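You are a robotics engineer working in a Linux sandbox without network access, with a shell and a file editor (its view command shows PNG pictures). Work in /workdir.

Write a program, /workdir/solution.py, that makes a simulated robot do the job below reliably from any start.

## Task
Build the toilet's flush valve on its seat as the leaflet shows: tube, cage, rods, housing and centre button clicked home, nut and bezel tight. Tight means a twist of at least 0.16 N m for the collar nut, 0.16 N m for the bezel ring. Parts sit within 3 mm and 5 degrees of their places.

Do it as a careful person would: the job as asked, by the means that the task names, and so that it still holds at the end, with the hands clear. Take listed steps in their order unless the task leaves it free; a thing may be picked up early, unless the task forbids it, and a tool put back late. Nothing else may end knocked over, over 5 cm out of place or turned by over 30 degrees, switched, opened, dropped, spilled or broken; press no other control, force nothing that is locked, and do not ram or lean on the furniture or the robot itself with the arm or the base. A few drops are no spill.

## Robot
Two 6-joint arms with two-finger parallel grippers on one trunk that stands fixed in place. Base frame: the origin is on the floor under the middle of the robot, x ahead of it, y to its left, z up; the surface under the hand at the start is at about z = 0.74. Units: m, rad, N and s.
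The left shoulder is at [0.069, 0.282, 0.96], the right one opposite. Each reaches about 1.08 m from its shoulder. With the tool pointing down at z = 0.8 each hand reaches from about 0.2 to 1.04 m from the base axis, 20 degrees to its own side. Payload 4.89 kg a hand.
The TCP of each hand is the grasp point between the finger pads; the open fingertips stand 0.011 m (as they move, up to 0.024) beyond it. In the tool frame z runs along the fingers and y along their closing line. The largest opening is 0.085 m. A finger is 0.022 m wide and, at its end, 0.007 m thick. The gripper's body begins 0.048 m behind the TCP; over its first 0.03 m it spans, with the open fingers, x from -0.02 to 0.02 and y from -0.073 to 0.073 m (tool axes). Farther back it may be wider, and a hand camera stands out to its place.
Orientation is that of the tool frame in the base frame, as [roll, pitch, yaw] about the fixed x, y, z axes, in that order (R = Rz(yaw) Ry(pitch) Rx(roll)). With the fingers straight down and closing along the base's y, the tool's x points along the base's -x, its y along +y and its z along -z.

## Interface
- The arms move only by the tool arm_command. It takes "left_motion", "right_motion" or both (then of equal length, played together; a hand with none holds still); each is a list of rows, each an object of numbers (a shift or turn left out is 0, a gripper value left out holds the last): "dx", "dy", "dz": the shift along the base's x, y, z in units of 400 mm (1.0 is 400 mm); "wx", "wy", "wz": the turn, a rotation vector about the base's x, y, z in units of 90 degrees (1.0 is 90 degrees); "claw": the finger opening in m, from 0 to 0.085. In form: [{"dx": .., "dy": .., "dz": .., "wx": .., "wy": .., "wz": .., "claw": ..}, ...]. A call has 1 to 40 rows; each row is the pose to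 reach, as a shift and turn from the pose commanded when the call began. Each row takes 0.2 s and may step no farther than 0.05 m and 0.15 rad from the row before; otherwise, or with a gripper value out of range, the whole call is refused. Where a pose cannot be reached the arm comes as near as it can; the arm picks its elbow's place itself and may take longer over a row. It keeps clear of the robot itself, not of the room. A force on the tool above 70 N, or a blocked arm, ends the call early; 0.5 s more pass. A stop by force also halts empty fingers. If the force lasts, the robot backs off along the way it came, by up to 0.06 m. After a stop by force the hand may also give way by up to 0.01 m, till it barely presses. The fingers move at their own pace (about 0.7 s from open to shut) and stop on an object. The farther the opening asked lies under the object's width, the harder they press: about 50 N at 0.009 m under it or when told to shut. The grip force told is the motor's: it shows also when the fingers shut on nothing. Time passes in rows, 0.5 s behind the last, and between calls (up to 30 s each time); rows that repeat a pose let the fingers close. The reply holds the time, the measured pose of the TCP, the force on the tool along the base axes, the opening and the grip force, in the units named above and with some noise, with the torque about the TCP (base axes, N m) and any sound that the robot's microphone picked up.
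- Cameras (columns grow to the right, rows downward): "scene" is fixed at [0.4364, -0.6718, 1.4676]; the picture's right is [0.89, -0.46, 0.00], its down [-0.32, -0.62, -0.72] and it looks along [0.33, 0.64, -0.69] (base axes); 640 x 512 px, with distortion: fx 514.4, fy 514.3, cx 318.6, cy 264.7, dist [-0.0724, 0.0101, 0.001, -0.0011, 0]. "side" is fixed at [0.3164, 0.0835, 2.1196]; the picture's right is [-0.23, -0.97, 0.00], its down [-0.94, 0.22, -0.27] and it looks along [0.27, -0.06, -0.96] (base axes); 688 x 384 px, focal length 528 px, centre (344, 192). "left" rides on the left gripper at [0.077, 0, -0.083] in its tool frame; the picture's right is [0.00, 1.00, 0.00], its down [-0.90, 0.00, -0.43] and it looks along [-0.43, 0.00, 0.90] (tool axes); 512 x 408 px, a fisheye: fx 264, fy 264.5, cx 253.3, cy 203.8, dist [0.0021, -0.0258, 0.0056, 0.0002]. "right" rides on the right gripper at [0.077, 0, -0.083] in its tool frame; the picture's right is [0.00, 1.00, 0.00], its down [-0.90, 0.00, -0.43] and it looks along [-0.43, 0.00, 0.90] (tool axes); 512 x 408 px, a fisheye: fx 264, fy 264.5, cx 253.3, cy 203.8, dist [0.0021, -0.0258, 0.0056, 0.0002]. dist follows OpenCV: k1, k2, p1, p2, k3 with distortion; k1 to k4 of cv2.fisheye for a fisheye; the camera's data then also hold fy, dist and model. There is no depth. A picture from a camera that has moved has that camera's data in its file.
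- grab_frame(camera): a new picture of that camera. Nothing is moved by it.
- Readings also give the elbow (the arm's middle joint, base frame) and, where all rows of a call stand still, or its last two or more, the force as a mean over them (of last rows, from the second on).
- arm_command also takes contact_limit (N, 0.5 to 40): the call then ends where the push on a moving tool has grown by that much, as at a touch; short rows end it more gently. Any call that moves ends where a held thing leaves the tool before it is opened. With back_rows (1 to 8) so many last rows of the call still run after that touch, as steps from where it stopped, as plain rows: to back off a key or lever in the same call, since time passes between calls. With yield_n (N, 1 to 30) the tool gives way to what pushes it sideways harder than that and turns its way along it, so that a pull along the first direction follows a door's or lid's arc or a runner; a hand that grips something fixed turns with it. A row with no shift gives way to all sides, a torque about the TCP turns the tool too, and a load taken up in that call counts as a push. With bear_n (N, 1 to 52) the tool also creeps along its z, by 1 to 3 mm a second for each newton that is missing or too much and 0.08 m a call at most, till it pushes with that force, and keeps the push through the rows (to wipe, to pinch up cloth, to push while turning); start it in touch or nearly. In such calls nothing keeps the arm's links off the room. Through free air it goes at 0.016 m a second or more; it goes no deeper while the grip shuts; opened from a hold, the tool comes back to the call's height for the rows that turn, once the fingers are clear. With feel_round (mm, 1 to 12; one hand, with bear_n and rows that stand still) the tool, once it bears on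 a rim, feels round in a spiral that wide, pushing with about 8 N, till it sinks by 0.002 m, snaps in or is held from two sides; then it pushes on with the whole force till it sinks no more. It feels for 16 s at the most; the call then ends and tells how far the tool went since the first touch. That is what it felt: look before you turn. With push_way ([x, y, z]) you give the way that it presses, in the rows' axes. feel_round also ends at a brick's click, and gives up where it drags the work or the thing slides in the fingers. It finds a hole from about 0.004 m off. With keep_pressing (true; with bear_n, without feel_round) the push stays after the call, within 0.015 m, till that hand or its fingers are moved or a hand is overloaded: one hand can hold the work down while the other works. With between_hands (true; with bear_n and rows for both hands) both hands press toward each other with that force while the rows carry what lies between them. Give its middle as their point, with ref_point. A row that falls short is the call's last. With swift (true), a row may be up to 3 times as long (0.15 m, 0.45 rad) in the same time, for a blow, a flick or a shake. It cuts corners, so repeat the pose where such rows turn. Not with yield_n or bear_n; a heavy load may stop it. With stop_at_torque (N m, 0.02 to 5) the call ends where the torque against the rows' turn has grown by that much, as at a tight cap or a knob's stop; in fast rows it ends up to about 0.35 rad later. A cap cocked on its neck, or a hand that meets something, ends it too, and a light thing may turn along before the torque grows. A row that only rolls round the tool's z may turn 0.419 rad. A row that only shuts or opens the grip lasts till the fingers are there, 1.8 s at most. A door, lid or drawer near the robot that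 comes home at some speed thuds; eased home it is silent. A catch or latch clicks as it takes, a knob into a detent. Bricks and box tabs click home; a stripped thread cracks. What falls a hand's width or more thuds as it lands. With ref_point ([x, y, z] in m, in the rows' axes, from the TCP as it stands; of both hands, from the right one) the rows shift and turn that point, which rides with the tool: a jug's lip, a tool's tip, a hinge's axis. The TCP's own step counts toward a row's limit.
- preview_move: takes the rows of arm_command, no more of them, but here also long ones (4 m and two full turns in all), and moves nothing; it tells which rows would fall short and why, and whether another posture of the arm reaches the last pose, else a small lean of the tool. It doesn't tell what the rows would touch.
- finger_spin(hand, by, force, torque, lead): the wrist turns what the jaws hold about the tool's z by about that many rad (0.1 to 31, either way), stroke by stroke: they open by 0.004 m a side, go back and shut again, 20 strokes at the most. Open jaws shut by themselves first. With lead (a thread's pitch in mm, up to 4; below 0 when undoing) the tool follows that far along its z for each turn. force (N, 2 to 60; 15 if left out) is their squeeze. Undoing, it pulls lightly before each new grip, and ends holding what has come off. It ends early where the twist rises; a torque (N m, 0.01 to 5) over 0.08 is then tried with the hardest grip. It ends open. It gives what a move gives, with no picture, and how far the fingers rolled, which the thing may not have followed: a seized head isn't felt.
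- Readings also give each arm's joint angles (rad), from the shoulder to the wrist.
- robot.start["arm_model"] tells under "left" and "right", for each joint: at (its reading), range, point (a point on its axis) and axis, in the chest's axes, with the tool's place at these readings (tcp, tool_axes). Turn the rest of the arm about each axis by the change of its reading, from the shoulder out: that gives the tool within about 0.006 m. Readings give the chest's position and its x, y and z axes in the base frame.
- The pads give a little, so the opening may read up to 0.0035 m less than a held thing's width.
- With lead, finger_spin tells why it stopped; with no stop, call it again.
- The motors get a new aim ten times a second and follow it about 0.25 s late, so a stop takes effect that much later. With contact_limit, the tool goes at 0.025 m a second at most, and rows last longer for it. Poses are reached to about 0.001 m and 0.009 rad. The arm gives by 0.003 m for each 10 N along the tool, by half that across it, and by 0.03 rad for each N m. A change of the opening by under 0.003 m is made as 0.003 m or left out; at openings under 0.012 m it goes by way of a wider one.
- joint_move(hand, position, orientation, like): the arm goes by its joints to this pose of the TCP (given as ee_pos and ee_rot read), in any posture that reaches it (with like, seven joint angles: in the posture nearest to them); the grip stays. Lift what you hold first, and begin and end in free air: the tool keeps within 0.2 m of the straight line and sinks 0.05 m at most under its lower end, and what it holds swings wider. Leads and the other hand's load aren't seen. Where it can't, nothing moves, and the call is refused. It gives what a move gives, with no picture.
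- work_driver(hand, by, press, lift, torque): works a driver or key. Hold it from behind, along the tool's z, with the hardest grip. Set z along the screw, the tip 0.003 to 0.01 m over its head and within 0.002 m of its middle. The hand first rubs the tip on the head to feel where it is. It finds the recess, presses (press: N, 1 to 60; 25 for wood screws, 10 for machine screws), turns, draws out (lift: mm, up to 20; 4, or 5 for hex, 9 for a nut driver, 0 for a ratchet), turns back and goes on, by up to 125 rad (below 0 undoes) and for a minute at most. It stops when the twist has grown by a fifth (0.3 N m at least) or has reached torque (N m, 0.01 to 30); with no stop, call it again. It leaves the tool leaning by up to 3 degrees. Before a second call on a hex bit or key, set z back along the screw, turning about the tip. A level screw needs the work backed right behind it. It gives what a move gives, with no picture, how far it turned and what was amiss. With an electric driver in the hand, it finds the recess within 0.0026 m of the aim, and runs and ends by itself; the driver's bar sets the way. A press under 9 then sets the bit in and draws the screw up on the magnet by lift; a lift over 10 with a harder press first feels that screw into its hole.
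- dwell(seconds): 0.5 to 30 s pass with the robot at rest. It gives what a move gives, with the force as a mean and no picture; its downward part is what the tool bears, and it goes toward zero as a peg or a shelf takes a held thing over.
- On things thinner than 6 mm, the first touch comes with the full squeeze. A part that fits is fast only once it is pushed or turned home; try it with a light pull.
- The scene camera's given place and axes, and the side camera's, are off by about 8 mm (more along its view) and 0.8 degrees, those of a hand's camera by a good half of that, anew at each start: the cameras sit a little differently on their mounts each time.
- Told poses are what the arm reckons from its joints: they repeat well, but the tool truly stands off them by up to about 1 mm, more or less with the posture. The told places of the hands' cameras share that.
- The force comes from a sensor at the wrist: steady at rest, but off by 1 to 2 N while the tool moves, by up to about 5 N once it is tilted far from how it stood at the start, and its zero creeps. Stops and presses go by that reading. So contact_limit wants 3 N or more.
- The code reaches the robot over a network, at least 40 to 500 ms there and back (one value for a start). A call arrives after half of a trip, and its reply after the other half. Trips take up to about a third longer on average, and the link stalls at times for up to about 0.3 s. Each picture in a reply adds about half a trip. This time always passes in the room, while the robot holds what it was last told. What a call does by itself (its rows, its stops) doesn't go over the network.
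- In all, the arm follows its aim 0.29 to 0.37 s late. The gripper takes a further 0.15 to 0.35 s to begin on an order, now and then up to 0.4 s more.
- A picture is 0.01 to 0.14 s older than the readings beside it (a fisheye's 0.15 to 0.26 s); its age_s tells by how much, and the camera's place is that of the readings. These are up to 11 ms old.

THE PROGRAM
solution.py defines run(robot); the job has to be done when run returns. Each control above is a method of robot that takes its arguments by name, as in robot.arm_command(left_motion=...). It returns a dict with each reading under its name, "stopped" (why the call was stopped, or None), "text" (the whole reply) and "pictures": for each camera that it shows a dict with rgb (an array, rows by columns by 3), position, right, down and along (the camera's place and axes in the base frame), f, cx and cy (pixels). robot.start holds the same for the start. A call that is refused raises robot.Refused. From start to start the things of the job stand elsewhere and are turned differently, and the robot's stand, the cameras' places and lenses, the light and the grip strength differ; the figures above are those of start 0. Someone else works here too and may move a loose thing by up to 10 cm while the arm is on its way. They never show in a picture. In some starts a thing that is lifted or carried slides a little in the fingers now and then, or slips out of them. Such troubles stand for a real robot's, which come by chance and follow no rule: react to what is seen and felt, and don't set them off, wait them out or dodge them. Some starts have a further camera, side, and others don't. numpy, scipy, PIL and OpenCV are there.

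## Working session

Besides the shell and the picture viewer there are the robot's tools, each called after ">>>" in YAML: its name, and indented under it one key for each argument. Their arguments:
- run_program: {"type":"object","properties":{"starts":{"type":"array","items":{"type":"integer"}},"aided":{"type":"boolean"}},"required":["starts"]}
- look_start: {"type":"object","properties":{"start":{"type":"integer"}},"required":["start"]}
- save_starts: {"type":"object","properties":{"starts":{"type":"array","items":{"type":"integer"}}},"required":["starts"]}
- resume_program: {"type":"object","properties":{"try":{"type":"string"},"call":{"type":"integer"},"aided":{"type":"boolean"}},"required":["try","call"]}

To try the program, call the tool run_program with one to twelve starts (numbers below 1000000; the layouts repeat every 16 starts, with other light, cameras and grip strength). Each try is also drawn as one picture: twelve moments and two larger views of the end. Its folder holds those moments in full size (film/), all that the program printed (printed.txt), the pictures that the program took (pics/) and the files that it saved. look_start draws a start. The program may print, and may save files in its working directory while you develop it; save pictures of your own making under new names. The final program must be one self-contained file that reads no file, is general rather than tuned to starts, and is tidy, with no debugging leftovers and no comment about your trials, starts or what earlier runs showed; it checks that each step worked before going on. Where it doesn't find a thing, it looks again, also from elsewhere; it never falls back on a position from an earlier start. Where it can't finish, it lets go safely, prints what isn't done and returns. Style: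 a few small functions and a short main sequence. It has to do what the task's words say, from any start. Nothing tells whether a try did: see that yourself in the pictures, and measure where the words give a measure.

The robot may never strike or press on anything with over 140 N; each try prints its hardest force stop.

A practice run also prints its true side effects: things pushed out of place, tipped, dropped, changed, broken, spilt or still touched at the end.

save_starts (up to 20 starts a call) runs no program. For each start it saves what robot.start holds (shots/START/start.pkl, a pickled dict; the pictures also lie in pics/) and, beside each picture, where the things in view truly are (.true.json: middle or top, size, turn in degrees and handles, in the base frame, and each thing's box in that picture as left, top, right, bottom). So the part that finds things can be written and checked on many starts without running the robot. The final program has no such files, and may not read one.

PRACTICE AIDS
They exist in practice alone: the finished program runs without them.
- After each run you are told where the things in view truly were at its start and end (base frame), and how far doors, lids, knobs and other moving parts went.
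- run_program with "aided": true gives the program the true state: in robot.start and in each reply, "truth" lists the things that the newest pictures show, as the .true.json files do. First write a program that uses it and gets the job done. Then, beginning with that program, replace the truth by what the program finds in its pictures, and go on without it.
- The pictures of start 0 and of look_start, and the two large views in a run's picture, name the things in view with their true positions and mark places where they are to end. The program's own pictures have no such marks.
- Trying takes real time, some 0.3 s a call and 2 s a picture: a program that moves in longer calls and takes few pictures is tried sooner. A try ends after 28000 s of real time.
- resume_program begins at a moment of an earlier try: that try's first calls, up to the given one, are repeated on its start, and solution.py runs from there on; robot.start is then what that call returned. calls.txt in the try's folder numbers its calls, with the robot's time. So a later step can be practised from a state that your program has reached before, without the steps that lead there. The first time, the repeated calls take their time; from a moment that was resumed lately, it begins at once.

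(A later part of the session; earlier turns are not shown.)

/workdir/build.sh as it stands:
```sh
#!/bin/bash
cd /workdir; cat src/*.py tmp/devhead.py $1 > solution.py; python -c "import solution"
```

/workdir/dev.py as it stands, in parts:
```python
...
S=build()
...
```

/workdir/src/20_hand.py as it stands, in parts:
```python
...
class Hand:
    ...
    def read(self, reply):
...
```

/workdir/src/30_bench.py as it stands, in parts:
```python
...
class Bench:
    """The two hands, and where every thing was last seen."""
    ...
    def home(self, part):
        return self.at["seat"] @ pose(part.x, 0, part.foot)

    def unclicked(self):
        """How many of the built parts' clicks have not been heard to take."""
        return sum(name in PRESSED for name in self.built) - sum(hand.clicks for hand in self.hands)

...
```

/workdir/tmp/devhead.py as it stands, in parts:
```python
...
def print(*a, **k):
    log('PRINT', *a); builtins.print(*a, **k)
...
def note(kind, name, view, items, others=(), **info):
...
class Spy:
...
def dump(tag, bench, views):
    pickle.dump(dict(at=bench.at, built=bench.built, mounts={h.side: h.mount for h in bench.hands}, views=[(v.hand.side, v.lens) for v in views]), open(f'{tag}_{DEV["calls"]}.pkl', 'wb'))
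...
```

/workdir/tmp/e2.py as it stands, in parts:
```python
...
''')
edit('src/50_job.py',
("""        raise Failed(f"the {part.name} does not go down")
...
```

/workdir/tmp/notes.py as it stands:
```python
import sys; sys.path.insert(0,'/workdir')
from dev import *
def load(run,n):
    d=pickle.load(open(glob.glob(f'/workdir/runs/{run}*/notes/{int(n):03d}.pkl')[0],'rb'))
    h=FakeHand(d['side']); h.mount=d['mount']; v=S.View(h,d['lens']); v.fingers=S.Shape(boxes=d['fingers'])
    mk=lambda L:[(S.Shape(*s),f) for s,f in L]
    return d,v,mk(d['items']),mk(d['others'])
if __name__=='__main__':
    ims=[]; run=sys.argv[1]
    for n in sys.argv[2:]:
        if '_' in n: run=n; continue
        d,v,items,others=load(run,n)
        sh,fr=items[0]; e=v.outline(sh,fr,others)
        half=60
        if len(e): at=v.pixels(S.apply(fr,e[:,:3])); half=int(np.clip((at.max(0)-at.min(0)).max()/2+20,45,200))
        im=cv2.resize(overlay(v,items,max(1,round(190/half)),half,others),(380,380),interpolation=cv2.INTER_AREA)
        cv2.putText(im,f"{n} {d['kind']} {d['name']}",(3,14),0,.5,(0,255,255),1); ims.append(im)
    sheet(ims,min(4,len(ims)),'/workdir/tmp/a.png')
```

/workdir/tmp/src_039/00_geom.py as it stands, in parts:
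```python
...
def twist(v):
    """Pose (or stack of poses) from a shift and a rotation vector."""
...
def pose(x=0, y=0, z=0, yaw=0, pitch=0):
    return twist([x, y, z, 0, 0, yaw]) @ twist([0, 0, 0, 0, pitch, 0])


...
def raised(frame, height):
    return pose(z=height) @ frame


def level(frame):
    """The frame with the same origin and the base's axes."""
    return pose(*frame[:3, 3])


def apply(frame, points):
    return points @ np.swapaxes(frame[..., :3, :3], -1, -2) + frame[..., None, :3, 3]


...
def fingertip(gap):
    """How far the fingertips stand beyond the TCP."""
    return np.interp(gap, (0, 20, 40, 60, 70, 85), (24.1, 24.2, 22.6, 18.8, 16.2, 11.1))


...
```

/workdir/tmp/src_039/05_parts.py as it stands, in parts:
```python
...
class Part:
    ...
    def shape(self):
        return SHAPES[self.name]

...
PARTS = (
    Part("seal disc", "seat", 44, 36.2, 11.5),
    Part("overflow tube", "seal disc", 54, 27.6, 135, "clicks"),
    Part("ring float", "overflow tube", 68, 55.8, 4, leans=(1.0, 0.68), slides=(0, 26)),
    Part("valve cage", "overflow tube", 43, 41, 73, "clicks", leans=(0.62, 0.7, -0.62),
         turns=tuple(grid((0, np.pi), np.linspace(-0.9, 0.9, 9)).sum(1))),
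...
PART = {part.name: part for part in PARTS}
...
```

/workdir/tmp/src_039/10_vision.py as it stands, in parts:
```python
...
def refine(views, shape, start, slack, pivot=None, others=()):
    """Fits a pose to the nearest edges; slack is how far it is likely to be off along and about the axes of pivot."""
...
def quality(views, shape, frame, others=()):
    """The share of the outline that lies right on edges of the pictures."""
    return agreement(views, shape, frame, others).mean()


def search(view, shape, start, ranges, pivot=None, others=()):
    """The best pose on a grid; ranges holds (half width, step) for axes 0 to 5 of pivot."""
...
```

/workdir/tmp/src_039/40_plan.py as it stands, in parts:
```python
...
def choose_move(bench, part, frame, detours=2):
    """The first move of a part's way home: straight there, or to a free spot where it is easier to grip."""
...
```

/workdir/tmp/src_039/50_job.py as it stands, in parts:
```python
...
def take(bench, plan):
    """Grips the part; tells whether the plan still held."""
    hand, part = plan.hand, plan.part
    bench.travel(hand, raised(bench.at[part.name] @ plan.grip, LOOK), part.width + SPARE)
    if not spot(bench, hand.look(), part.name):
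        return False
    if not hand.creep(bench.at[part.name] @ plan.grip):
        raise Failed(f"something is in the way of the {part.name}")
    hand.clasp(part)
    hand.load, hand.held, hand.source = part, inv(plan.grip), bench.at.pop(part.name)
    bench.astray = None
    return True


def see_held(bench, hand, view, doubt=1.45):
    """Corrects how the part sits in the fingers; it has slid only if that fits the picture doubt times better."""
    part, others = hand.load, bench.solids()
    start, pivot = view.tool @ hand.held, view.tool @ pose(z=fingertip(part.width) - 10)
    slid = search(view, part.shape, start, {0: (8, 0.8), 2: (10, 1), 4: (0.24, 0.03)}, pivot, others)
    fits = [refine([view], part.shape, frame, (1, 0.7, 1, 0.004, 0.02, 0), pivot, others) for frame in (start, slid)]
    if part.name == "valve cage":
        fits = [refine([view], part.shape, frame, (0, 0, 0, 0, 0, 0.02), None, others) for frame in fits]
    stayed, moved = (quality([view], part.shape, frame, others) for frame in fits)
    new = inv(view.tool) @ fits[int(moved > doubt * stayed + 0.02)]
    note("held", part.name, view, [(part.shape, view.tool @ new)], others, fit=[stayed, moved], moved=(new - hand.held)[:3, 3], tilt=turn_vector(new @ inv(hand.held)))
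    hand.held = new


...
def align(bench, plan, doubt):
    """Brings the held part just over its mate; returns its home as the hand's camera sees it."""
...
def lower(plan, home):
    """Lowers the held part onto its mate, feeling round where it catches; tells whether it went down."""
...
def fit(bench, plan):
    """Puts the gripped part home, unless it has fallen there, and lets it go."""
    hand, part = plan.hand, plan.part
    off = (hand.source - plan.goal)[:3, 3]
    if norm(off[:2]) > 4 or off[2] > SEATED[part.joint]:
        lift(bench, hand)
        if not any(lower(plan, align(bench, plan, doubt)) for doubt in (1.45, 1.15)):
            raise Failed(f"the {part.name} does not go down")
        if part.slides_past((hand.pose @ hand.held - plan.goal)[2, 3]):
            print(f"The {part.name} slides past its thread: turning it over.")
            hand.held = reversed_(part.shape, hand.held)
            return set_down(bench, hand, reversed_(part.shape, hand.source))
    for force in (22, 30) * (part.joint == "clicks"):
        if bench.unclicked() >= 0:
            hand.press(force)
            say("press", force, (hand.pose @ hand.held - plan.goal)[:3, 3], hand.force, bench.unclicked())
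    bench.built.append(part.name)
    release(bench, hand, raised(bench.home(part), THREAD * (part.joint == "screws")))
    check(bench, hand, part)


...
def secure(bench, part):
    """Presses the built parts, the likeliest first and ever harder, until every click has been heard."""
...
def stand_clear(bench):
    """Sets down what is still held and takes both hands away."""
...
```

```bash
cd /workdir && cat > tmp/held2.py <<'E'
import sys; sys.path.insert(0,'/workdir'); sys.path.insert(0,'/workdir/tmp')
from dev import *
from notes import load
import re
np.set_printoptions(suppress=True,precision=2,linewidth=200)
norm=np.linalg.norm
def fits(part,v,start,others,drops):
    pivot=v.tool@S.pose(z=S.fingertip(part.width)-10); out=[]
    for f in [start]+[S.search(v,part.shape,S.raised(start,-d),{0:(8,.8),2:(10,1),4:(.24,.03)},pivot,others) for d in drops]:
        f=S.refine([v],part.shape,f,(1,.7,1,.004,.02,0),pivot,others)
        if part.name=='valve cage': f=S.refine([v],part.shape,f,(0,0,0,0,0,.02),None,others)
        out.append((float(S.quality([v],part.shape,f,others)),f))
    return out
res=[]
logs=sorted(glob.glob('runs/027_*/log.txt')+glob.glob('runs/03[01]_*/log.txt'))[int(sys.argv[1])::2]
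for f in logs:
    run=f.split('/')[1]; k=0
    for l in open(f):
        if ' lean ' in l: k=0
        m=re.search(r'#(\d+) held (.*) fit',l)
        if not m: continue
        part=S.PART[m[2]]; k+=1
        if part.shape.height-part.floor<=15 or k>2: continue
        try: d,v,items,others=load(run,m[1])
        except Exception as e: print('skip',run,m[1],e); continue
        true=items[0][1]; new=S.inv(v.tool)@true
        if true[2,2]<0.9: continue
        old=S.twist(np.r_[0,0,0,-d['info']['tilt']/1000])@new; old[:3,3]=new[:3,3]-d['info']['moved']
        drop=min(part.shape.height-part.floor-10,18)
        a=fits(part,v,v.tool@old,others,(0,drop))
        c=fits(part,v,S.raised(true,min(drop+6,20)),others,(0,drop)) if k==1 else None
        e=lambda q:[(round(x,2),round(float((f-true)[2,3]),1),round(float(norm((f-true)[:2,3])),1)) for x,f in q]
        res.append((run,m[1],part.name,k,e(a),c and e(c),float((true-v.tool@old)[2,3])))
pickle.dump(res,open(f'tmp/held2_{sys.argv[1]}.pkl','wb'))
E
(python tmp/held2.py 0 & python tmp/held2.py 1; wait) | tail -5; cat > tmp/held3.py <<'E'
import pickle,numpy as np
R=sum((pickle.load(open(f'/workdir/tmp/held2_{k}.pkl','rb')) for k in (0,1)),[])
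def pick(q,doubt,new):
    m=max(q[1:] if new else q[1:2]); return m if m[0]>doubt*q[0][0]+.02 else q[0]
for n in dict.fromkeys(r[2] for r in R):
    q=[r for r in R if r[2]==n]; s=[r for r in q if r[5]]
    ok=lambda p:abs(p[1])<2.5 and p[2]<2
    print(f'{n:15s}',len(q),'unslid right: old/new @1.45',[sum(ok(pick(r[4],1.45,w)) for r in q) for w in (0,1)],'@1.15',[sum(ok(pick(r[4],1.15,w)) for r in q) for w in (0,1)],
      '| slid far',len(s),'old/new @1.45',[sum(ok(pick(r[5],1.45,w)) for r in s) for w in (0,1)],'@1.15',[sum(ok(pick(r[5],1.15,w)) for r in s) for w in (0,1)], 'slides seen',sorted(round(r[6]) for r in q if abs(r[6])>3))
for r in R:
    for d in (1.45,1.15):
        if pick(r[4],d,0)!=pick(r[4],d,1) and abs(pick(r[4],d,0)[1]-pick(r[4],d,1)[1])>1: print(d,r[:5]); break
E
python tmp/held3.py
```

```text
overflow tube   64 unslid right: old/new @1.45 [63, 63] @1.15 [62, 62] | slid far 32 old/new @1.45 [0, 11] @1.15 [0, 11] slides seen []
ring float      63 unslid right: old/new @1.45 [63, 63] @1.15 [63, 63] | slid far 32 old/new @1.45 [0, 30] @1.15 [0, 30] slides seen []
valve cage      60 unslid right: old/new @1.45 [60, 60] @1.15 [60, 60] | slid far 30 old/new @1.45 [30, 30] @1.15 [30, 30] slides seen []
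first rod       60 unslid right: old/new @1.45 [59, 59] @1.15 [56, 56] | slid far 30 old/new @1.45 [0, 15] @1.15 [0, 15] slides seen [-10]
second rod      56 unslid right: old/new @1.45 [54, 54] @1.15 [54, 54] | slid far 28 old/new @1.45 [0, 21] @1.15 [0, 21] slides seen [-8, -7]
small float     53 unslid right: old/new @1.45 [53, 53] @1.15 [53, 53] | slid far 28 old/new @1.45 [0, 20] @1.15 [0, 21] slides seen [7]
button housing  40 unslid right: old/new @1.45 [40, 40] @1.15 [40, 40] | slid far 20 old/new @1.45 [7, 20] @1.15 [7, 20] slides seen [5]
1.45 ('030_start35', '62', 'small float', 1, [(0.35, -6.7, 0.8), (0.54, 0.0, 0.0), (0.56, -1.5, 0.1)])
```

```bash
cd /workdir && python - <<'E'
import pickle,numpy as np
R=sum((pickle.load(open(f'/workdir/tmp/held2_{k}.pkl','rb')) for k in (0,1)),[])
for n in ('overflow tube','first rod'):
    for r in [r for r in R if r[2]==n and r[5]][:22]: print(r[0][-7:],r[1],n[:5],r[4],'|',r[5])
E
```

```text
start16 8 overf [(0.47, 0.0, 0.0), (0.54, 0.9, 4.8), (0.36, -7.4, 9.7)] | [(0.27, 20.2, 2.1), (0.3, 8.9, 0.2), (0.41, 1.1, 11.1)]
start18 8 overf [(0.54, 0.0, 0.0), (0.58, 0.2, 4.0), (0.31, -9.3, 2.2)] | [(0.26, 19.3, 3.8), (0.35, 9.2, 1.8), (0.59, -0.2, 3.9)]
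start20 8 overf [(0.49, 0.0, 0.0), (0.54, 0.0, 5.8), (0.37, -7.7, 7.8)] | [(0.24, 20.2, 2.4), (0.35, 9.4, 2.0), (0.49, -0.8, 0.2)]
start22 8 overf [(0.49, 0.0, 0.0), (0.45, 1.0, 10.5), (0.31, -7.1, 2.1)] | [(0.2, 20.0, 2.2), (0.28, 12.8, 4.4), (0.51, -0.2, 4.3)]
start26 8 overf [(0.5, -0.0, 0.0), (0.47, -4.9, 1.2), (0.39, -7.3, 1.9)] | [(0.26, 20.1, 1.5), (0.27, 10.7, 2.6), (0.54, -4.4, 4.3)]
start30 8 overf [(0.51, 0.0, 0.0), (0.44, 0.2, 7.5), (0.36, -7.9, 8.6)] | [(0.28, 19.5, 3.0), (0.3, 9.6, 1.5), (0.5, 0.5, 0.2)]
start32 8 overf [(0.58, -0.0, 0.0), (0.54, -1.7, 0.4), (0.35, -9.5, 2.6)] | [(0.25, 19.6, 2.0), (0.39, 9.1, 1.9), (0.51, -2.3, 0.6)]
start34 9 overf [(0.5, 0.0, 0.0), (0.47, 0.5, 10.0), (0.38, -7.7, 7.8)] | [(0.28, 19.7, 3.2), (0.29, 9.8, 2.2), (0.57, -0.2, 4.9)]
start36 10 overf [(0.51, 0.1, 0.0), (0.49, 1.5, 5.2), (0.32, -8.3, 2.2)] | [(0.24, 19.9, 2.6), (0.27, 11.9, 4.6), (0.51, 1.2, 5.1)]
start40 9 overf [(0.5, -0.0, 0.0), (0.56, -2.1, 5.0), (0.44, -7.8, 3.8)] | [(0.26, 19.8, 2.3), (0.3, 9.7, 2.3), (0.55, -0.1, 5.4)]
start42 9 overf [(0.54, 0.0, 0.0), (0.56, -0.1, 4.2), (0.33, -7.2, 2.0)] | [(0.25, 19.7, 3.2), (0.31, 13.4, 3.7), (0.54, 0.6, 4.4)]
start44 8 overf [(0.53, -0.1, 0.0), (0.49, -1.7, 0.4), (0.39, -7.9, 10.3)] | [(0.26, 19.5, 2.9), (0.27, 9.9, 4.5), (0.53, -0.2, 0.1)]
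start48 9 overf [(0.5, -0.1, 0.0), (0.56, 0.2, 3.3), (0.29, -8.1, 2.0)] | [(0.26, 19.3, 4.2), (0.21, 13.5, 4.1), (0.44, 0.5, 9.1)]
start50 8 overf [(0.5, 0.0, 0.0), (0.49, 1.0, 4.9), (0.35, -7.8, 2.9)] | [(0.22, 19.9, 2.2), (0.3, 9.6, 3.3), (0.49, 0.7, 4.8)]
start54 8 overf [(0.5, 0.0, 0.0), (0.48, -1.5, 0.4), (0.3, -8.8, 2.3)] | [(0.2, 19.8, 2.9), (0.26, 11.0, 4.4), (0.48, -1.1, 0.3)]
start62 8 overf [(0.45, -0.0, 0.0), (0.49, 0.9, 7.5), (0.38, -9.8, 5.6)] | [(0.24, 20.0, 2.8), (0.29, 10.1, 2.2), (0.49, 1.1, 7.4)]
start17 8 overf [(0.48, -0.1, 0.0), (0.53, 0.6, 5.4), (0.43, -7.0, 3.9)] | [(0.24, 19.5, 3.3), (0.31, 9.9, 2.3), (0.55, 0.1, 5.3)]
start19 8 overf [(0.54, 0.0, 0.0), (0.53, 0.6, 6.4), (0.32, -9.5, 2.3)] | [(0.26, 19.9, 2.3), (0.31, 10.8, 4.3), (0.51, -1.5, 0.3)]
start21 8 overf [(0.56, 0.0, 0.1), (0.54, -0.7, 0.2), (0.42, -7.1, 8.9)] | [(0.22, 19.8, 2.2), (0.31, 9.3, 2.0), (0.56, -0.4, 0.2)]
start23 8 overf [(0.53, 0.0, 0.0), (0.42, -0.6, 7.2), (0.33, -9.1, 2.3)] | [(0.26, 19.3, 3.0), (0.32, 9.6, 2.3), (0.48, -2.9, 0.7)]
start29 8 overf [(0.55, -0.0, 0.0), (0.52, -1.1, 0.2), (0.39, -7.2, 9.8)] | [(0.21, 20.1, 2.2), (0.3, 10.3, 3.5), (0.53, -0.9, 0.2)]
start31 8 overf [(0.54, 0.0, 0.0), (0.58, 0.4, 4.3), (0.44, -7.7, 9.2)] | [(0.25, 19.5, 4.2), (0.33, 9.9, 2.1), (0.47, 2.0, 11.0)]
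start16 26 first [(0.45, -0.0, 0.0), (0.45, -2.2, 1.2), (0.33, -8.0, 4.1)] | [(0.05, 20.1, 0.1), (0.28, 10.6, 5.0), (0.44, -0.1, 0.1)]
start18 26 first [(0.35, 0.0, 0.0), (0.41, -4.9, 2.3), (0.34, -8.1, 4.1)] | [(0.06, 20.1, 0.5), (0.24, 12.2, 4.9), (0.39, -3.2, 1.3)]
start20 26 first [(0.44, -0.0, 0.0), (0.47, 0.2, 0.1), (0.43, -7.9, 3.6)] | [(0.07, 19.9, 0.2), (0.3, 13.8, 0.1), (0.46, -2.8, 1.4)]
start22 26 first [(0.48, -0.0, 0.0), (0.46, -2.8, 1.6), (0.39, -7.7, 3.8)] | [(0.1, 20.1, 0.2), (0.32, 11.0, 0.3), (0.48, -0.1, 0.2)]
start26 26 first [(0.24, 0.0, 0.0), (0.25, 3.4, 0.7), (0.29, -8.5, 4.8)] | [(0.12, 19.9, 0.5), (0.1, 24.5, 0.9), (0.33, -4.9, 3.5)]
start30 26 first [(0.37, -0.0, 0.0), (0.39, -3.0, 3.0), (0.34, -8.4, 5.5)] | [(0.1, 20.2, 0.5), (0.29, 14.4, 1.2), (0.41, -0.0, 1.6)]
start32 27 first [(0.45, 0.0, 0.0), (0.46, -0.9, 0.4), (0.42, -7.8, 3.7)] | [(0.1, 20.0, 0.2), (0.38, 10.0, 4.5), (0.46, -4.0, 1.8)]
start34 30 first [(0.53, 0.0, 0.0), (0.46, 5.2, 1.0), (0.36, -11.5, 2.4)] | [(0.25, 19.8, 0.2), (0.26, 10.8, 7.2), (0.54, 1.5, 0.3)]
start36 28 first [(0.29, 0.0, 0.0), (0.35, -2.8, 1.7), (0.35, -8.0, 4.3)] | [(-0.02, 20.2, 0.1), (0.23, 10.5, 4.5), (0.3, -3.5, 10.8)]
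start40 28 first [(0.59, -0.0, 0.0), (0.54, -2.5, 1.4), (0.31, -10.7, 15.9)] | [(0.12, 20.1, 0.4), (0.18, 17.0, 2.2), (0.57, 1.2, 0.6)]
start42 27 first [(0.5, -0.0, 0.0), (0.47, 1.1, 0.3), (0.42, -7.9, 4.0)] | [(0.03, 20.0, 0.1), (0.3, 12.0, 5.7), (0.51, -1.8, 1.1)]
start44 27 first [(0.5, -0.0, 0.0), (0.45, -4.4, 2.1), (0.29, -19.8, 10.1)] | [(0.18, 20.1, 0.1), (0.34, 10.9, 4.9), (0.48, -2.7, 1.3)]
start48 30 first [(0.56, 0.0, 0.0), (0.54, -1.4, 0.5), (0.33, -14.0, 4.6)] | [(0.18, 19.6, 0.4), (0.24, 17.8, 6.3), (0.55, 2.8, 1.0)]
start54 27 first [(0.4, 0.0, 0.0), (0.4, -1.2, 0.6), (0.33, -8.2, 4.0)] | [(0.07, 20.2, 0.2), (0.21, 10.3, 4.7), (0.4, -1.0, 0.5)]
start62 29 first [(0.27, 0.0, 0.0), (0.29, -5.9, 2.9), (0.22, -22.7, 11.1)] | [(0.07, 19.8, 0.3), (0.16, 12.8, 0.3), (0.3, -4.9, 2.5)]
start17 26 first [(0.32, -0.0, 0.0), (0.3, -2.8, 1.4), (0.25, -8.0, 3.8)] | [(0.06, 19.9, 0.5), (0.17, 12.6, 6.1), (0.3, -1.9, 1.1)]
start19 27 first [(0.48, -0.0, 0.0), (0.45, -2.8, 1.4), (0.39, -8.0, 3.7)] | [(0.12, 20.3, 0.4), (0.31, 10.2, 4.5), (0.48, -0.0, 0.1)]
start21 26 first [(0.5, 0.0, 0.0), (0.4, -5.1, 2.4), (0.34, -8.2, 4.1)] | [(0.06, 20.0, 0.1), (0.31, 10.3, 4.4), (0.5, -0.1, 0.1)]
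start29 26 first [(0.43, -0.0, 0.0), (0.42, -2.8, 1.4), (0.38, -7.6, 3.7)] | [(0.12, 20.5, 0.5), (0.29, 11.9, 8.5), (0.42, -2.8, 1.5)]
start31 26 first [(0.51, 0.0, 0.0), (0.42, -7.0, 3.3), (0.42, -7.7, 3.6)] | [(-0.0, 20.1, 0.4), (0.34, 11.2, 4.9), (0.47, -4.7, 2.2)]
start33 27 first [(0.46, -0.0, 0.0), (0.46, -1.5, 0.8), (0.29, -8.1, 3.7)] | [(0.07, 20.1, 0.1), (0.23, 20.2, 7.6), (0.47, -0.8, 0.4)]
start35 27 first [(0.43, -0.0, 0.0), (0.42, -1.6, 0.8), (0.32, -7.8, 4.1)] | [(0.15, 20.5, 0.4), (0.28, 10.7, 4.8), (0.43, -0.8, 0.5)]
```

```bash
cd /workdir && rm -rf tmp/src_040 && cp -r src tmp/src_040 && python - <<'E'
p='src/50_job.py'; s=open(p).read()
old=s[s.index('    slid = search(view, part.shape, start, {0: (8, 0.8)'):s.index('    note("held"')]
new='''    drop = np.clip(apply(start, part.shape.hull)[:, 2].max() - pivot[2, 3] - 4, 0, 18)     # a long part can slide far down
    guesses = (start, search(view, part.shape, start, {0: (8, 0.8), 2: (10, 1), 4: (0.24, 0.03)}, pivot, others),
               search(view, part.shape, raised(start, -drop), {2: (9, 1)}, level(start), others))
    fits = [refine([view], part.shape, frame, (1, 0.7, 1, 0.004, 0.02, 0), pivot, others) for frame in guesses]
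    if part.name == "valve cage":
        fits = [refine([view], part.shape, frame, (0, 0, 0, 0, 0, 0.02), None, others) for frame in fits]
    stayed, *moved = (quality([view], part.shape, frame, others) for frame in fits)
    new = inv(view.tool) @ fits[np.argmax([doubt * stayed + 0.02, *moved])]
'''
s=s.replace(old,new).replace('fit=[stayed, moved]','fit=[stayed, *moved]')
s=s.replace('''    hand, part = plan.hand, plan.part
    off = (hand.source - plan.goal)[:3, 3]
''','''    hand, part, heard = plan.hand, plan.part, plan.hand.clicks
    off = (hand.source - plan.goal)[:3, 3]
''')
s=s.replace('''        if not any(lower(plan, align(bench, plan, doubt)) for doubt in (1.45, 1.15)):
''','''        if not any(lower(plan, align(bench, plan, doubt)) or part.joint == "clicks" and hand.clicks > heard
                   for doubt in (1.45, 1.15)):
''')
open(p,'w').write(s)
s=open('tmp/held2.py').read()
s=s.replace("for f in [start]+[S.search(v,part.shape,S.raised(start,-d),{0:(8,.8),2:(10,1),4:(.24,.03)},pivot,others) for d in drops]:",
"drop=np.clip(S.apply(start,part.shape.hull)[:,2].max()-pivot[2,3]-4,0,18)\n    for f in [start,S.search(v,part.shape,start,{0:(8,.8),2:(10,1),4:(.24,.03)},pivot,others),S.search(v,part.shape,S.raised(start,-drop),{2:(9,1)},S.level(start),others)]:")
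s=s.replace("if part.shape.height-part.floor<=15 or k>2: continue","if k>2: continue").replace("        if true[2,2]<0.9: continue\n","")
s=s.replace("c=fits(part,v,S.raised(true,min(drop+6,20)),others,(0,drop)) if k==1 else None","c=fits(part,v,S.raised(true,min(drop+6,20)),others,(0,drop)) if k==1 and part.shape.height-part.floor>15 else None")
open('tmp/held2.py','w').write(s)
E
(python tmp/held2.py 0 & python tmp/held2.py 1; wait) | tail -5; python tmp/held3.py
```

```text
seal disc       64 unslid right: old/new @1.45 [64, 64] @1.15 [64, 64] | slid far 0 old/new @1.45 [0, 0] @1.15 [0, 0] slides seen []
overflow tube   64 unslid right: old/new @1.45 [63, 63] @1.15 [62, 62] | slid far 32 old/new @1.45 [0, 32] @1.15 [0, 32] slides seen []
ring float      63 unslid right: old/new @1.45 [63, 63] @1.15 [63, 63] | slid far 32 old/new @1.45 [0, 32] @1.15 [0, 32] slides seen []
valve cage      60 unslid right: old/new @1.45 [60, 60] @1.15 [60, 60] | slid far 30 old/new @1.45 [30, 30] @1.15 [30, 30] slides seen []
first rod       61 unslid right: old/new @1.45 [60, 59] @1.15 [57, 56] | slid far 31 old/new @1.45 [0, 29] @1.15 [0, 29] slides seen [-10]
second rod      57 unslid right: old/new @1.45 [55, 55] @1.15 [55, 55] | slid far 29 old/new @1.45 [0, 28] @1.15 [0, 28] slides seen [-8, -7]
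slider weight   54 unslid right: old/new @1.45 [54, 54] @1.15 [53, 53] | slid far 0 old/new @1.45 [0, 0] @1.15 [0, 0] slides seen []
stop collar     52 unslid right: old/new @1.45 [52, 52] @1.15 [51, 51] | slid far 0 old/new @1.45 [0, 0] @1.15 [0, 0] slides seen [9]
small float     54 unslid right: old/new @1.45 [54, 54] @1.15 [54, 54] | slid far 29 old/new @1.45 [1, 25] @1.15 [1, 26] slides seen [7]
top bridge      50 unslid right: old/new @1.45 [50, 50] @1.15 [50, 50] | slid far 0 old/new @1.45 [0, 0] @1.15 [0, 0] slides seen [-4, 9]
collar nut      55 unslid right: old/new @1.45 [55, 55] @1.15 [55, 55] | slid far 0 old/new @1.45 [0, 0] @1.15 [0, 0] slides seen []
button housing  40 unslid right: old/new @1.45 [40, 40] @1.15 [40, 40] | slid far 20 old/new @1.45 [7, 20] @1.15 [7, 20] slides seen [5]
ring button     40 unslid right: old/new @1.45 [40, 40] @1.15 [40, 40] | slid far 0 old/new @1.45 [0, 0] @1.15 [0, 0] slides seen []
centre button   48 unslid right: old/new @1.45 [42, 42] @1.15 [41, 41] | slid far 0 old/new @1.45 [0, 0] @1.15 [0, 0] slides seen [-11, -7, -5, -5, -4]
bezel ring      38 unslid right: old/new @1.45 [38, 38] @1.15 [38, 38] | slid far 0 old/new @1.45 [0, 0] @1.15 [0, 0] slides seen []
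1.45 ('031_start48', '28', 'first rod', 1, [(0.18, -0.2, 0.4), (0.2, -4.0, 5.8), (0.35, 3.1, 0.4)])
```

```bash
cd /workdir && cat > tmp/r99.py <<'E'

def run(robot):
    at, mounts, places = pickle.load(open('/workdir/tmp/c99.pkl', 'rb'))
    if 'arm_model' not in robot.start:
        robot.start = {**pickle.load(open('/workdir/shots/3/start.pkl', 'rb')), **robot.start}
    bench = Bench(Spy(robot)); bench.at, bench.places = at, places
    for h, m in zip(bench.hands, mounts): h.mount = m
    bench.at['seal disc'] = bench.home(PARTS[0]); bench.built.append('seal disc')
    tube = PARTS[1]
    plan = choose_move(bench, tube, bench.at[tube.name])
    nominal = plan.grip
    plan.grip = raised(nominal, 19)          # held 19 mm higher up than the program believes
    take(bench, plan)
    plan.grip = nominal; plan.hand.held = inv(nominal)
    if BLIND:
        globals()['see_held'] = lambda *a: None
    try:
        fit(bench, plan); secure(bench, tube)
        print('tube built', bench.built, bench.unclicked())
    except Failed as trouble:
        print('Stopped', trouble)
    stand_clear(bench)
BLIND = False
E
./build.sh tmp/r99.py && python tmp/c99.py | grep program
```

```text
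   program: moved [ 2.56 -0.3  19.51] tilt [ 1.04 16.5   0.  ] foot over home [-2.3  -0.06 11.87]
   program: moved [ 4.83  0.03 19.21] tilt [-0.67 29.97 -0.02] foot over home [-1.87  0.53  2.59]
   program: moved [ 4.74 -0.61 18.32] tilt [ 3.42 32.38  0.04] foot over home [-5.16 -0.17 23.75]
   program: moved [10.25 -1.   17.96] tilt [ 5.53 64.83  0.02] foot over home [-8.34  2.5  12.43]
   program: moved [10.93  0.13 16.74] tilt [-0.76 72.32 -0.2 ] foot over home [109.55 345.69 -20.87]
```

>>> resume_program:
  try: "041_start99"
  call: 65

```text
start 99: the program ran to its end; ended at 239 s after 6 calls; force stops 0; side effects: none; picture: runs/042_start99/film.png
truly, at the start (base frame, m): seal disc middle [0.549, -0.04, 0.752], turned -158.0 degrees; ring float middle [0.718, 0.287, 0.755], turned -103.0 degrees; stop collar middle [0.551, 0.28, 0.748], turned -79.0 degrees; small float middle [0.504, 0.352, 0.756], turned -31.0 degrees; slider weight middle [0.799, 0.266, 0.751], turned -178.0 degrees; top bridge middle [0.735, -0.287, 0.745], turned -42.0 degrees; ring button middle [0.537, -0.191, 0.754], turned -44.0 degrees; overflow tube middle [0.786, 0.446, 0.83], turned -86.0 degrees; valve cage middle [0.54, 0.133, 0.786], turned 91.0 degrees; guide rod middle [0.789, 0.398, 0.787], turned -86.0 degrees; guide rod middle [0.792, 0.356, 0.787], turned -86.0 degrees; collar nut middle [0.771, 0.001, 0.746], turned -144.0 degrees; button housing middle [0.824, 0.167, 0.756], turned -165.0 degrees; centre button middle [0.796, -0.067, 0.75], turned -161.0 degrees; bezel ring middle [0.643, -0.166, 0.747], turned -14.0 degrees; parts holder middle [0.789, 0.404, 0.751], turned -86.0 degrees
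truly, at the end (base frame, m): seal disc middle [0.671, 0.1, 0.796], turned -158.0 degrees; ring float middle [0.718, 0.287, 0.755], turned -103.0 degrees; stop collar middle [0.551, 0.28, 0.748], turned -79.0 degrees; small float middle [0.504, 0.352, 0.756], turned -31.0 degrees; slider weight middle [0.799, 0.266, 0.751], turned -178.0 degrees; top bridge middle [0.735, -0.287, 0.745], turned -42.0 degrees; ring button middle [0.537, -0.191, 0.754], turned -44.0 degrees; overflow tube middle [0.786, 0.446, 0.83], turned -90.0 degrees; valve cage middle [0.54, 0.133, 0.786], turned 91.0 degrees; guide rod middle [0.789, 0.398, 0.787], turned -86.0 degrees; guide rod middle [0.792, 0.356, 0.787], turned -86.0 degrees; collar nut middle [0.771, 0.001, 0.746], turned -144.0 degrees; button housing middle [0.824, 0.167, 0.756], turned -165.0 degrees; centre button middle [0.796, -0.067, 0.75], turned -161.0 degrees; bezel ring middle [0.643, -0.166, 0.747], turned -14.0 degrees
Stopped the overflow tube slipped out of the fingers
```

```bash
cd /workdir && cat runs/042_start99/log.txt; grep -v "^left_\|^right_\|^chest" runs/042_start99/replies.txt | cut -c1-260 | head -60; grep "left_ee_pos\|left_finger" runs/042_start99/replies.txt
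```

```text
[2] #1 spot overflow tube fit=0.7 moved=[-0.45  0.36  0.  ]
[5]   >> stopped in row 9 (left hand): the held thing left the tool; the commanded pose is now the measured one
[5] PRINT Stopped the overflow tube slipped out of the fingers
=== 1 arm_command {}
clock: 223.2
left joints allow a turn about the tool's z of: [3.142, -2.793]
=== 2 grab_frame {'camera': 'left'}
taken
=== 3 arm_command {'contact_limit': 6}
clock: 228.5
left joints allow a turn about the tool's z of: [3.142, -2.793]
=== 4 arm_command {}
clock: 230.8
left joints allow a turn about the tool's z of: [3.142, -2.793]
=== 5 arm_command {}
clock: 233.1
left joints allow a turn about the tool's z of: [3.142, -2.793]
stopped in row 9 (left hand): the held thing left the tool; the commanded pose is now the measured one
=== 6 arm_command {}
clock: 239.0
left joints allow a turn about the tool's z of: [2.443, -3.491]
left_ee_pos: [0.7862, 0.4456, 0.9736]
left_finger_gap: 0.0401
left_ee_pos: [0.7856, 0.4466, 0.9242]
left_finger_gap: 0.0401
left_ee_pos: [0.7855, 0.4467, 0.9244]
left_finger_gap: 0.0279
left_ee_pos: [0.7852, 0.4468, 0.9489]
left_finger_gap: 0.0167
left_ee_pos: [0.4502, 0.4995, 1.0802]
left_finger_gap: 0.0847
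```

```bash
cd /workdir && sed -i 's/raised(nominal, 19)  .*/nominal/' tmp/r99.py && ./build.sh tmp/r99.py
```

```text
(no output)
```

>>> resume_program:
  try: "041_start99"
  call: 65

```text
start 99: the program ran to its end; ended at 259 s after 16 calls; force stops 0; side effects: none; picture: runs/043_start99/film.png
truly, at the start (base frame, m): seal disc middle [0.549, -0.04, 0.752], turned -158.0 degrees; ring float middle [0.718, 0.287, 0.755], turned -103.0 degrees; stop collar middle [0.551, 0.28, 0.748], turned -79.0 degrees; small float middle [0.504, 0.352, 0.756], turned -31.0 degrees; slider weight middle [0.799, 0.266, 0.751], turned -178.0 degrees; top bridge middle [0.735, -0.287, 0.745], turned -42.0 degrees; ring button middle [0.537, -0.191, 0.754], turned -44.0 degrees; overflow tube middle [0.786, 0.446, 0.83], turned -86.0 degrees; valve cage middle [0.54, 0.133, 0.786], turned 91.0 degrees; guide rod middle [0.789, 0.398, 0.787], turned -86.0 degrees; guide rod middle [0.792, 0.356, 0.787], turned -86.0 degrees; collar nut middle [0.771, 0.001, 0.746], turned -144.0 degrees; button housing middle [0.824, 0.167, 0.756], turned -165.0 degrees; centre button middle [0.796, -0.067, 0.75], turned -161.0 degrees; bezel ring middle [0.643, -0.166, 0.747], turned -14.0 degrees; parts holder middle [0.789, 0.404, 0.751], turned -86.0 degrees
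truly, at the end (base frame, m): seal disc middle [0.671, 0.1, 0.796], turned -158.0 degrees; ring float middle [0.718, 0.287, 0.755], turned -103.0 degrees; stop collar middle [0.551, 0.28, 0.748], turned -79.0 degrees; small float middle [0.504, 0.352, 0.756], turned -31.0 degrees; slider weight middle [0.799, 0.266, 0.751], turned -178.0 degrees; top bridge middle [0.735, -0.287, 0.745], turned -42.0 degrees; ring button middle [0.537, -0.191, 0.754], turned -44.0 degrees; overflow tube middle [0.671, 0.1, 0.878], turned -120.0 degrees; valve cage middle [0.54, 0.133, 0.786], turned 91.0 degrees; guide rod middle [0.789, 0.398, 0.787], turned -86.0 degrees; guide rod middle [0.792, 0.356, 0.787], turned -86.0 degrees; collar nut middle [0.771, 0.001, 0.746], turned -144.0 degrees; button housing middle [0.824, 0.167, 0.756], turned -165.0 degrees; centre button middle [0.796, -0.067, 0.75], turned -161.0 degrees; bezel ring middle [0.643, -0.166, 0.747], turned -14.0 degrees
tube built ['seal disc', 'overflow tube'] 0
```

```bash
cd /workdir && cat runs/043_start99/log.txt; sed -i 's/^BLIND = False/BLIND = True/' tmp/r99.py && ./build.sh tmp/r99.py
```

```text
[2] #1 spot overflow tube fit=0.68 moved=[-0.52  0.23  0.01]
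[7] #2 held overflow tube fit=[0.51 0.57 0.35] moved=[ 0.02 -0.84 -0.02] tilt=[5. 2. 0.]
[7] #3 mate seal disc fit=0.76 moved=[ 0.49  0.17 -0.  ] tilt=[-0. -1. -0.]
[9] #4 held overflow tube fit=[0.54 0.54 0.3 ] moved=[-0.42 -0.21 -0.17] tilt=[ 1. -3.  0.]
[9] #5 mate seal disc fit=0.71 moved=[ 0.38  0.24 -0.  ] tilt=[-1. -1.  0.]
[11] down [-0.06 -0.05  2.48] [-0.1  0.5  0.5]
[12]   >> heard: snap
[12] press 22 [ 0.85 -0.22  1.28] [1.  0.  0.9] -1
[15] #6 check overflow tube fit=0.48 moved=[-0.01  0.26  0.41]
[15] PRINT tube built ['seal disc', 'overflow tube'] 0
```

>>> resume_program:
  try: "041_start99"
  call: 65

```text
start 99: the program ran to its end; ended at 259 s after 16 calls; force stops 0; side effects: none; picture: runs/044_start99/film.png
truly, at the start (base frame, m): seal disc middle [0.549, -0.04, 0.752], turned -158.0 degrees; ring float middle [0.718, 0.287, 0.755], turned -103.0 degrees; stop collar middle [0.551, 0.28, 0.748], turned -79.0 degrees; small float middle [0.504, 0.352, 0.756], turned -31.0 degrees; slider weight middle [0.799, 0.266, 0.751], turned -178.0 degrees; top bridge middle [0.735, -0.287, 0.745], turned -42.0 degrees; ring button middle [0.537, -0.191, 0.754], turned -44.0 degrees; overflow tube middle [0.786, 0.446, 0.83], turned -86.0 degrees; valve cage middle [0.54, 0.133, 0.786], turned 91.0 degrees; guide rod middle [0.789, 0.398, 0.787], turned -86.0 degrees; guide rod middle [0.792, 0.356, 0.787], turned -86.0 degrees; collar nut middle [0.771, 0.001, 0.746], turned -144.0 degrees; button housing middle [0.824, 0.167, 0.756], turned -165.0 degrees; centre button middle [0.796, -0.067, 0.75], turned -161.0 degrees; bezel ring middle [0.643, -0.166, 0.747], turned -14.0 degrees; parts holder middle [0.789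, 0.404, 0.751], turned -86.0 degrees
truly, at the end (base frame, m): seal disc middle [0.67, 0.1, 0.796], turned -158.0 degrees; ring float middle [0.718, 0.287, 0.755], turned -103.0 degrees; stop collar middle [0.551, 0.28, 0.748], turned -79.0 degrees; small float middle [0.504, 0.352, 0.756], turned -31.0 degrees; slider weight middle [0.799, 0.266, 0.751], turned -178.0 degrees; top bridge middle [0.735, -0.287, 0.745], turned -42.0 degrees; ring button middle [0.537, -0.191, 0.754], turned -44.0 degrees; overflow tube middle [0.67, 0.1, 0.878], turned -120.0 degrees; valve cage middle [0.54, 0.133, 0.786], turned 91.0 degrees; guide rod middle [0.789, 0.398, 0.787], turned -86.0 degrees; guide rod middle [0.792, 0.356, 0.787], turned -86.0 degrees; collar nut middle [0.771, 0.001, 0.746], turned -144.0 degrees; button housing middle [0.824, 0.167, 0.756], turned -165.0 degrees; centre button middle [0.796, -0.067, 0.75], turned -161.0 degrees; bezel ring middle [0.643, -0.166, 0.747], turned -14.0 degrees
tube built ['seal disc', 'overflow tube'] 0
```

```bash
cd /workdir && cut -c1-250 runs/044_start99/log.txt; cp tmp/final_040.py solution.py
```

```text
[2] #1 spot overflow tube fit=0.68 moved=[-0.52  0.23  0.01]
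[7] #2 mate seal disc fit=0.78 moved=[ 0.26  0.09 -0.  ] tilt=[-0. -1.  0.]
[9] #3 mate seal disc fit=0.74 moved=[ 0.51  0.03 -0.  ] tilt=[-0. -1. -0.]
[11] down [-0.74  0.47  2.2 ] [ 0.  -0.1  0.7]
[12]   >> heard: snap
[12] press 22 [ 0.11 -0.19  1.3 ] [0.3 0.  1.4] -1
[15] #4 check overflow tube fit=0.48 moved=[-0.07 -0.45 -0.5 ]
[15] PRINT tube built ['seal disc', 'overflow tube'] 0
```

```bash
cd /workdir && for r in 042 043 044; do echo $r; grep "^===\|left_ee_pos\|left_finger\|left_grip\|left_force\|clock\|stopped" runs/${r}_start99/replies.txt | tr '\n' ' ' | sed 's/===/\n/g' | sed -n 2,8p | cut -c1-260; done
```

```text
042
 1 arm_command {} clock: 223.2 left_ee_pos: [0.7862, 0.4456, 0.9736] left_force: [-0.3, 0.0, -0.2] left_finger_gap: 0.0401 left_grip_force: 0.0 
 2 grab_frame {'camera': 'left'} 
 3 arm_command {'contact_limit': 6} clock: 228.5 left_ee_pos: [0.7856, 0.4466, 0.9242] left_force: [0.1, -0.2, 0.3] left_finger_gap: 0.0401 left_grip_force: 0.0 
 4 arm_command {} clock: 230.8 left_ee_pos: [0.7855, 0.4467, 0.9244] left_force: [0.0, -0.3, 2.5] left_finger_gap: 0.0279 left_grip_force: 54.7 
 5 arm_command {} clock: 233.1 left_ee_pos: [0.7852, 0.4468, 0.9489] left_force: [0.0, -0.1, -0.4] left_finger_gap: 0.0167 left_grip_force: 0.0 stopped in row 9 (left hand): the held thing left the tool; the commanded pose is now the measured one 
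 6 arm_command {} clock: 239.0 left_ee_pos: [0.4502, 0.4995, 1.0802] left_force: [0.0, 0.0, 0.0] left_finger_gap: 0.0847 left_grip_force: 0.0 
043
 1 arm_command {} clock: 223.2 left_ee_pos: [0.7862, 0.4461, 0.9542] left_force: [-0.3, -0.1, -0.3] left_finger_gap: 0.0401 left_grip_force: 0.0 
 2 grab_frame {'camera': 'left'} 
 3 arm_command {'contact_limit': 6} clock: 228.5 left_ee_pos: [0.7848, 0.446, 0.9054] left_force: [0.3, -0.1, 0.5] left_finger_gap: 0.0401 left_grip_force: 0.0 
 4 arm_command {} clock: 230.8 left_ee_pos: [0.7848, 0.446, 0.9057] left_force: [-0.2, 0.0, 0.3] left_finger_gap: 0.0279 left_grip_force: 54.7 
 5 arm_command {} clock: 233.2 left_ee_pos: [0.7849, 0.446, 0.9299] left_force: [0.5, 0.1, -0.9] left_finger_gap: 0.0279 left_grip_force: 54.9 
 6 arm_command {} clock: 239.6 left_ee_pos: [0.6708, 0.0999, 0.9854] left_force: [0.1, -0.3, -0.2] left_finger_gap: 0.0279 left_grip_force: 55.1 
 7 grab_frame {'camera': 'left'} 
044
 1 arm_command {} clock: 223.2 left_ee_pos: [0.7862, 0.4461, 0.9542] left_force: [-0.3, -0.1, -0.3] left_finger_gap: 0.0401 left_grip_force: 0.0 
 2 grab_frame {'camera': 'left'} 
 3 arm_command {'contact_limit': 6} clock: 228.5 left_ee_pos: [0.7852, 0.4457, 0.9052] left_force: [-0.2, 0.0, 0.1] left_finger_gap: 0.0401 left_grip_force: 0.0 
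 4 arm_command {} clock: 230.8 left_ee_pos: [0.7853, 0.4456, 0.9054] left_force: [-0.1, 0.1, 0.0] left_finger_gap: 0.0279 left_grip_force: 54.7 
 5 arm_command {} clock: 233.3 left_ee_pos: [0.7852, 0.4457, 0.9299] left_force: [-0.1, -0.4, -0.8] left_finger_gap: 0.0279 left_grip_force: 55.1 
 6 arm_command {} clock: 239.6 left_ee_pos: [0.6702, 0.1005, 0.9852] left_force: [0.1, -0.3, -0.3] left_finger_gap: 0.0279 left_grip_force: 55.0 
 7 grab_frame {'camera': 'left'} 
```

```bash
cd /workdir && sed -i 's/plan.grip = nominal; plan.hand.held = inv(nominal)/plan.grip = raised(nominal, -19); plan.hand.held = inv(plan.grip)/; s/^BLIND = True/BLIND = False/' tmp/r99.py && ./build.sh tmp/r99.py
```

```text
(no output)
```

>>> resume_program:
  try: "041_start99"
  call: 65

```text
start 99: the program ran to its end; ended at 259 s after 16 calls; force stops 0; side effects: none; picture: runs/045_start99/film.png
truly, at the start (base frame, m): seal disc middle [0.549, -0.04, 0.752], turned -158.0 degrees; ring float middle [0.718, 0.287, 0.755], turned -103.0 degrees; stop collar middle [0.551, 0.28, 0.748], turned -79.0 degrees; small float middle [0.504, 0.352, 0.756], turned -31.0 degrees; slider weight middle [0.799, 0.266, 0.751], turned -178.0 degrees; top bridge middle [0.735, -0.287, 0.745], turned -42.0 degrees; ring button middle [0.537, -0.191, 0.754], turned -44.0 degrees; overflow tube middle [0.786, 0.446, 0.83], turned -86.0 degrees; valve cage middle [0.54, 0.133, 0.786], turned 91.0 degrees; guide rod middle [0.789, 0.398, 0.787], turned -86.0 degrees; guide rod middle [0.792, 0.356, 0.787], turned -86.0 degrees; collar nut middle [0.771, 0.001, 0.746], turned -144.0 degrees; button housing middle [0.824, 0.167, 0.756], turned -165.0 degrees; centre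 button middle [0.796, -0.067, 0.75], turned -161.0 degrees; bezel ring middle [0.643, -0.166, 0.747], turned -14.0 degrees; parts holder middle [0.789, 0.404, 0.751], turned -86.0 degrees
truly, at the end (base frame, m): seal disc middle [0.67, 0.1, 0.796], turned -157.0 degrees; ring float middle [0.718, 0.287, 0.755], turned -103.0 degrees; stop collar middle [0.551, 0.28, 0.748], turned -79.0 degrees; small float middle [0.504, 0.352, 0.756], turned -31.0 degrees; slider weight middle [0.799, 0.266, 0.751], turned -178.0 degrees; top bridge middle [0.735, -0.287, 0.745], turned -42.0 degrees; ring button middle [0.537, -0.191, 0.754], turned -44.0 degrees; overflow tube middle [0.67, 0.1, 0.878], turned -120.0 degrees; valve cage middle [0.54, 0.133, 0.786], turned 91.0 degrees; guide rod middle [0.789, 0.398, 0.787], turned -86.0 degrees; guide rod middle [0.792, 0.356, 0.787], turned -86.0 degrees; collar nut middle [0.771, 0.001, 0.746], turned -144.0 degrees; button housing middle [0.824, 0.167, 0.756], turned -165.0 degrees; centre button middle [0.796, -0.067, 0.75], turned -161.0 degrees; bezel ring middle [0.643, -0.166, 0.747], turned -14.0 degrees
tube built ['seal disc', 'overflow tube'] 0
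```

```bash
cd /workdir && cut -c1-250 runs/045_start99/log.txt; sed -i 's/^BLIND = False/BLIND = True/' tmp/r99.py && ./build.sh tmp/r99.py
```

```text
[2] #1 spot overflow tube fit=0.68 moved=[-0.52  0.23  0.01]
[7] #2 held overflow tube fit=[0.21 0.32 0.49] moved=[ 1.41 -0.82 18.62] tilt=[ 5.  9. -0.]
[7] #3 mate seal disc fit=0.75 moved=[ 0.24 -0.07 -0.  ] tilt=[-0. -1.  0.]
[9] #4 held overflow tube fit=[0.52 0.49 0.3 ] moved=[-1.4  -0.16 -0.21] tilt=[ 1. -9.  0.]
[9] #5 mate seal disc fit=0.76 moved=[ 0.14 -0.12 -0.01] tilt=[-0. -1.  0.]
[11] down [0.22 0.62 2.88] [-0.3 -0.3  0.6]
[12]   >> heard: snap
[12] press 22 [1.12 0.15 1.98] [ 0.6 -1.1  1.3] -1
[15] #6 check overflow tube fit=0.5 moved=[-0.08  0.09 -0.39]
[15] PRINT tube built ['seal disc', 'overflow tube'] 0
```

>>> resume_program:
  try: "041_start99"
  call: 65

```text
start 99: the program ran to its end; ended at 312 s after 21 calls; force stops 0; side effects: none; picture: runs/046_start99/film.png
truly, at the start (base frame, m): seal disc middle [0.549, -0.04, 0.752], turned -158.0 degrees; ring float middle [0.718, 0.287, 0.755], turned -103.0 degrees; stop collar middle [0.551, 0.28, 0.748], turned -79.0 degrees; small float middle [0.504, 0.352, 0.756], turned -31.0 degrees; slider weight middle [0.799, 0.266, 0.751], turned -178.0 degrees; top bridge middle [0.735, -0.287, 0.745], turned -42.0 degrees; ring button middle [0.537, -0.191, 0.754], turned -44.0 degrees; overflow tube middle [0.786, 0.446, 0.83], turned -86.0 degrees; valve cage middle [0.54, 0.133, 0.786], turned 91.0 degrees; guide rod middle [0.789, 0.398, 0.787], turned -86.0 degrees; guide rod middle [0.792, 0.356, 0.787], turned -86.0 degrees; collar nut middle [0.771, 0.001, 0.746], turned -144.0 degrees; button housing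 middle [0.824, 0.167, 0.756], turned -165.0 degrees; centre button middle [0.796, -0.067, 0.75], turned -161.0 degrees; bezel ring middle [0.643, -0.166, 0.747], turned -14.0 degrees; parts holder middle [0.789, 0.404, 0.751], turned -86.0 degrees
truly, at the end (base frame, m): seal disc middle [0.671, 0.1, 0.796], turned -149.0 degrees; ring float middle [0.718, 0.287, 0.755], turned -103.0 degrees; stop collar middle [0.551, 0.28, 0.748], turned -79.0 degrees; small float middle [0.504, 0.352, 0.756], turned -31.0 degrees; slider weight middle [0.799, 0.266, 0.751], turned -178.0 degrees; top bridge middle [0.735, -0.287, 0.745], turned -42.0 degrees; ring button middle [0.537, -0.191, 0.754], turned -44.0 degrees; overflow tube middle [0.671, 0.1, 0.878], turned -117.0 degrees; valve cage middle [0.54, 0.133, 0.786], turned 91.0 degrees; guide rod middle [0.789, 0.398, 0.787], turned -86.0 degrees; guide rod middle [0.792, 0.356, 0.787], turned -86.0 degrees; collar nut middle [0.771, 0.001, 0.746], turned -144.0 degrees; button housing middle [0.824, 0.167, 0.756], turned -165.0 degrees; centre button middle [0.796, -0.067, 0.75], turned -161.0 degrees; bezel ring middle [0.643, -0.166, 0.747], turned -14.0 degrees
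tube built ['seal disc', 'overflow tube'] 0
```

```bash
cd /workdir && cut -c1-250 runs/046_start99/log.txt; cp tmp/final_040.py solution.py
```

```text
[2] #1 spot overflow tube fit=0.66 moved=[-0.41  0.25  0.01]
[7] #2 mate seal disc fit=0.73 moved=[ 0.41  0.26 -0.  ] tilt=[-1. -2. -0.]
[9] #3 mate seal disc fit=0.71 moved=[ 0.42  0.18 -0.  ] tilt=[ 1. -1. -0.]
[11]   >> heard: snap
[11] down [ 1.69 -0.54 19.6 ] [-0.3  0.2  1.3]
[12] [671.1 101.8 953.3] F [-2.5 -0.9  8.9] gap 27.9 54.7 the left tool went since the first touch: [0.0001, 0.0021, 0.0]
[13] down [ 0.89 -0.37 19.7 ] [-1.  -0.9  1.4]
[14] [672.  101.1 953.2] F [-1.6 -0.1  6.1] gap 27.9 54.7 the left tool went since the first touch: [0.0004, -0.0011, -0.0002]
[15] down [ 0.28 -0.34 19.4 ] [-0.7 -1.1  1.1]
[16] [673.1  99.9 953.2] F [-0.2  1.1  5.9] gap 27.9 55.0 the left tool went since the first touch: [0.0008, -0.0011, 0.0]
[17] down [ 0.04 -0.68 19.5 ] [ 0.7 -0.9 -0.1]
[20] #4 check overflow tube fit=0.57 moved=[-0.05 -0.18  0.66]
[20] PRINT tube built ['seal disc', 'overflow tube'] 0
```

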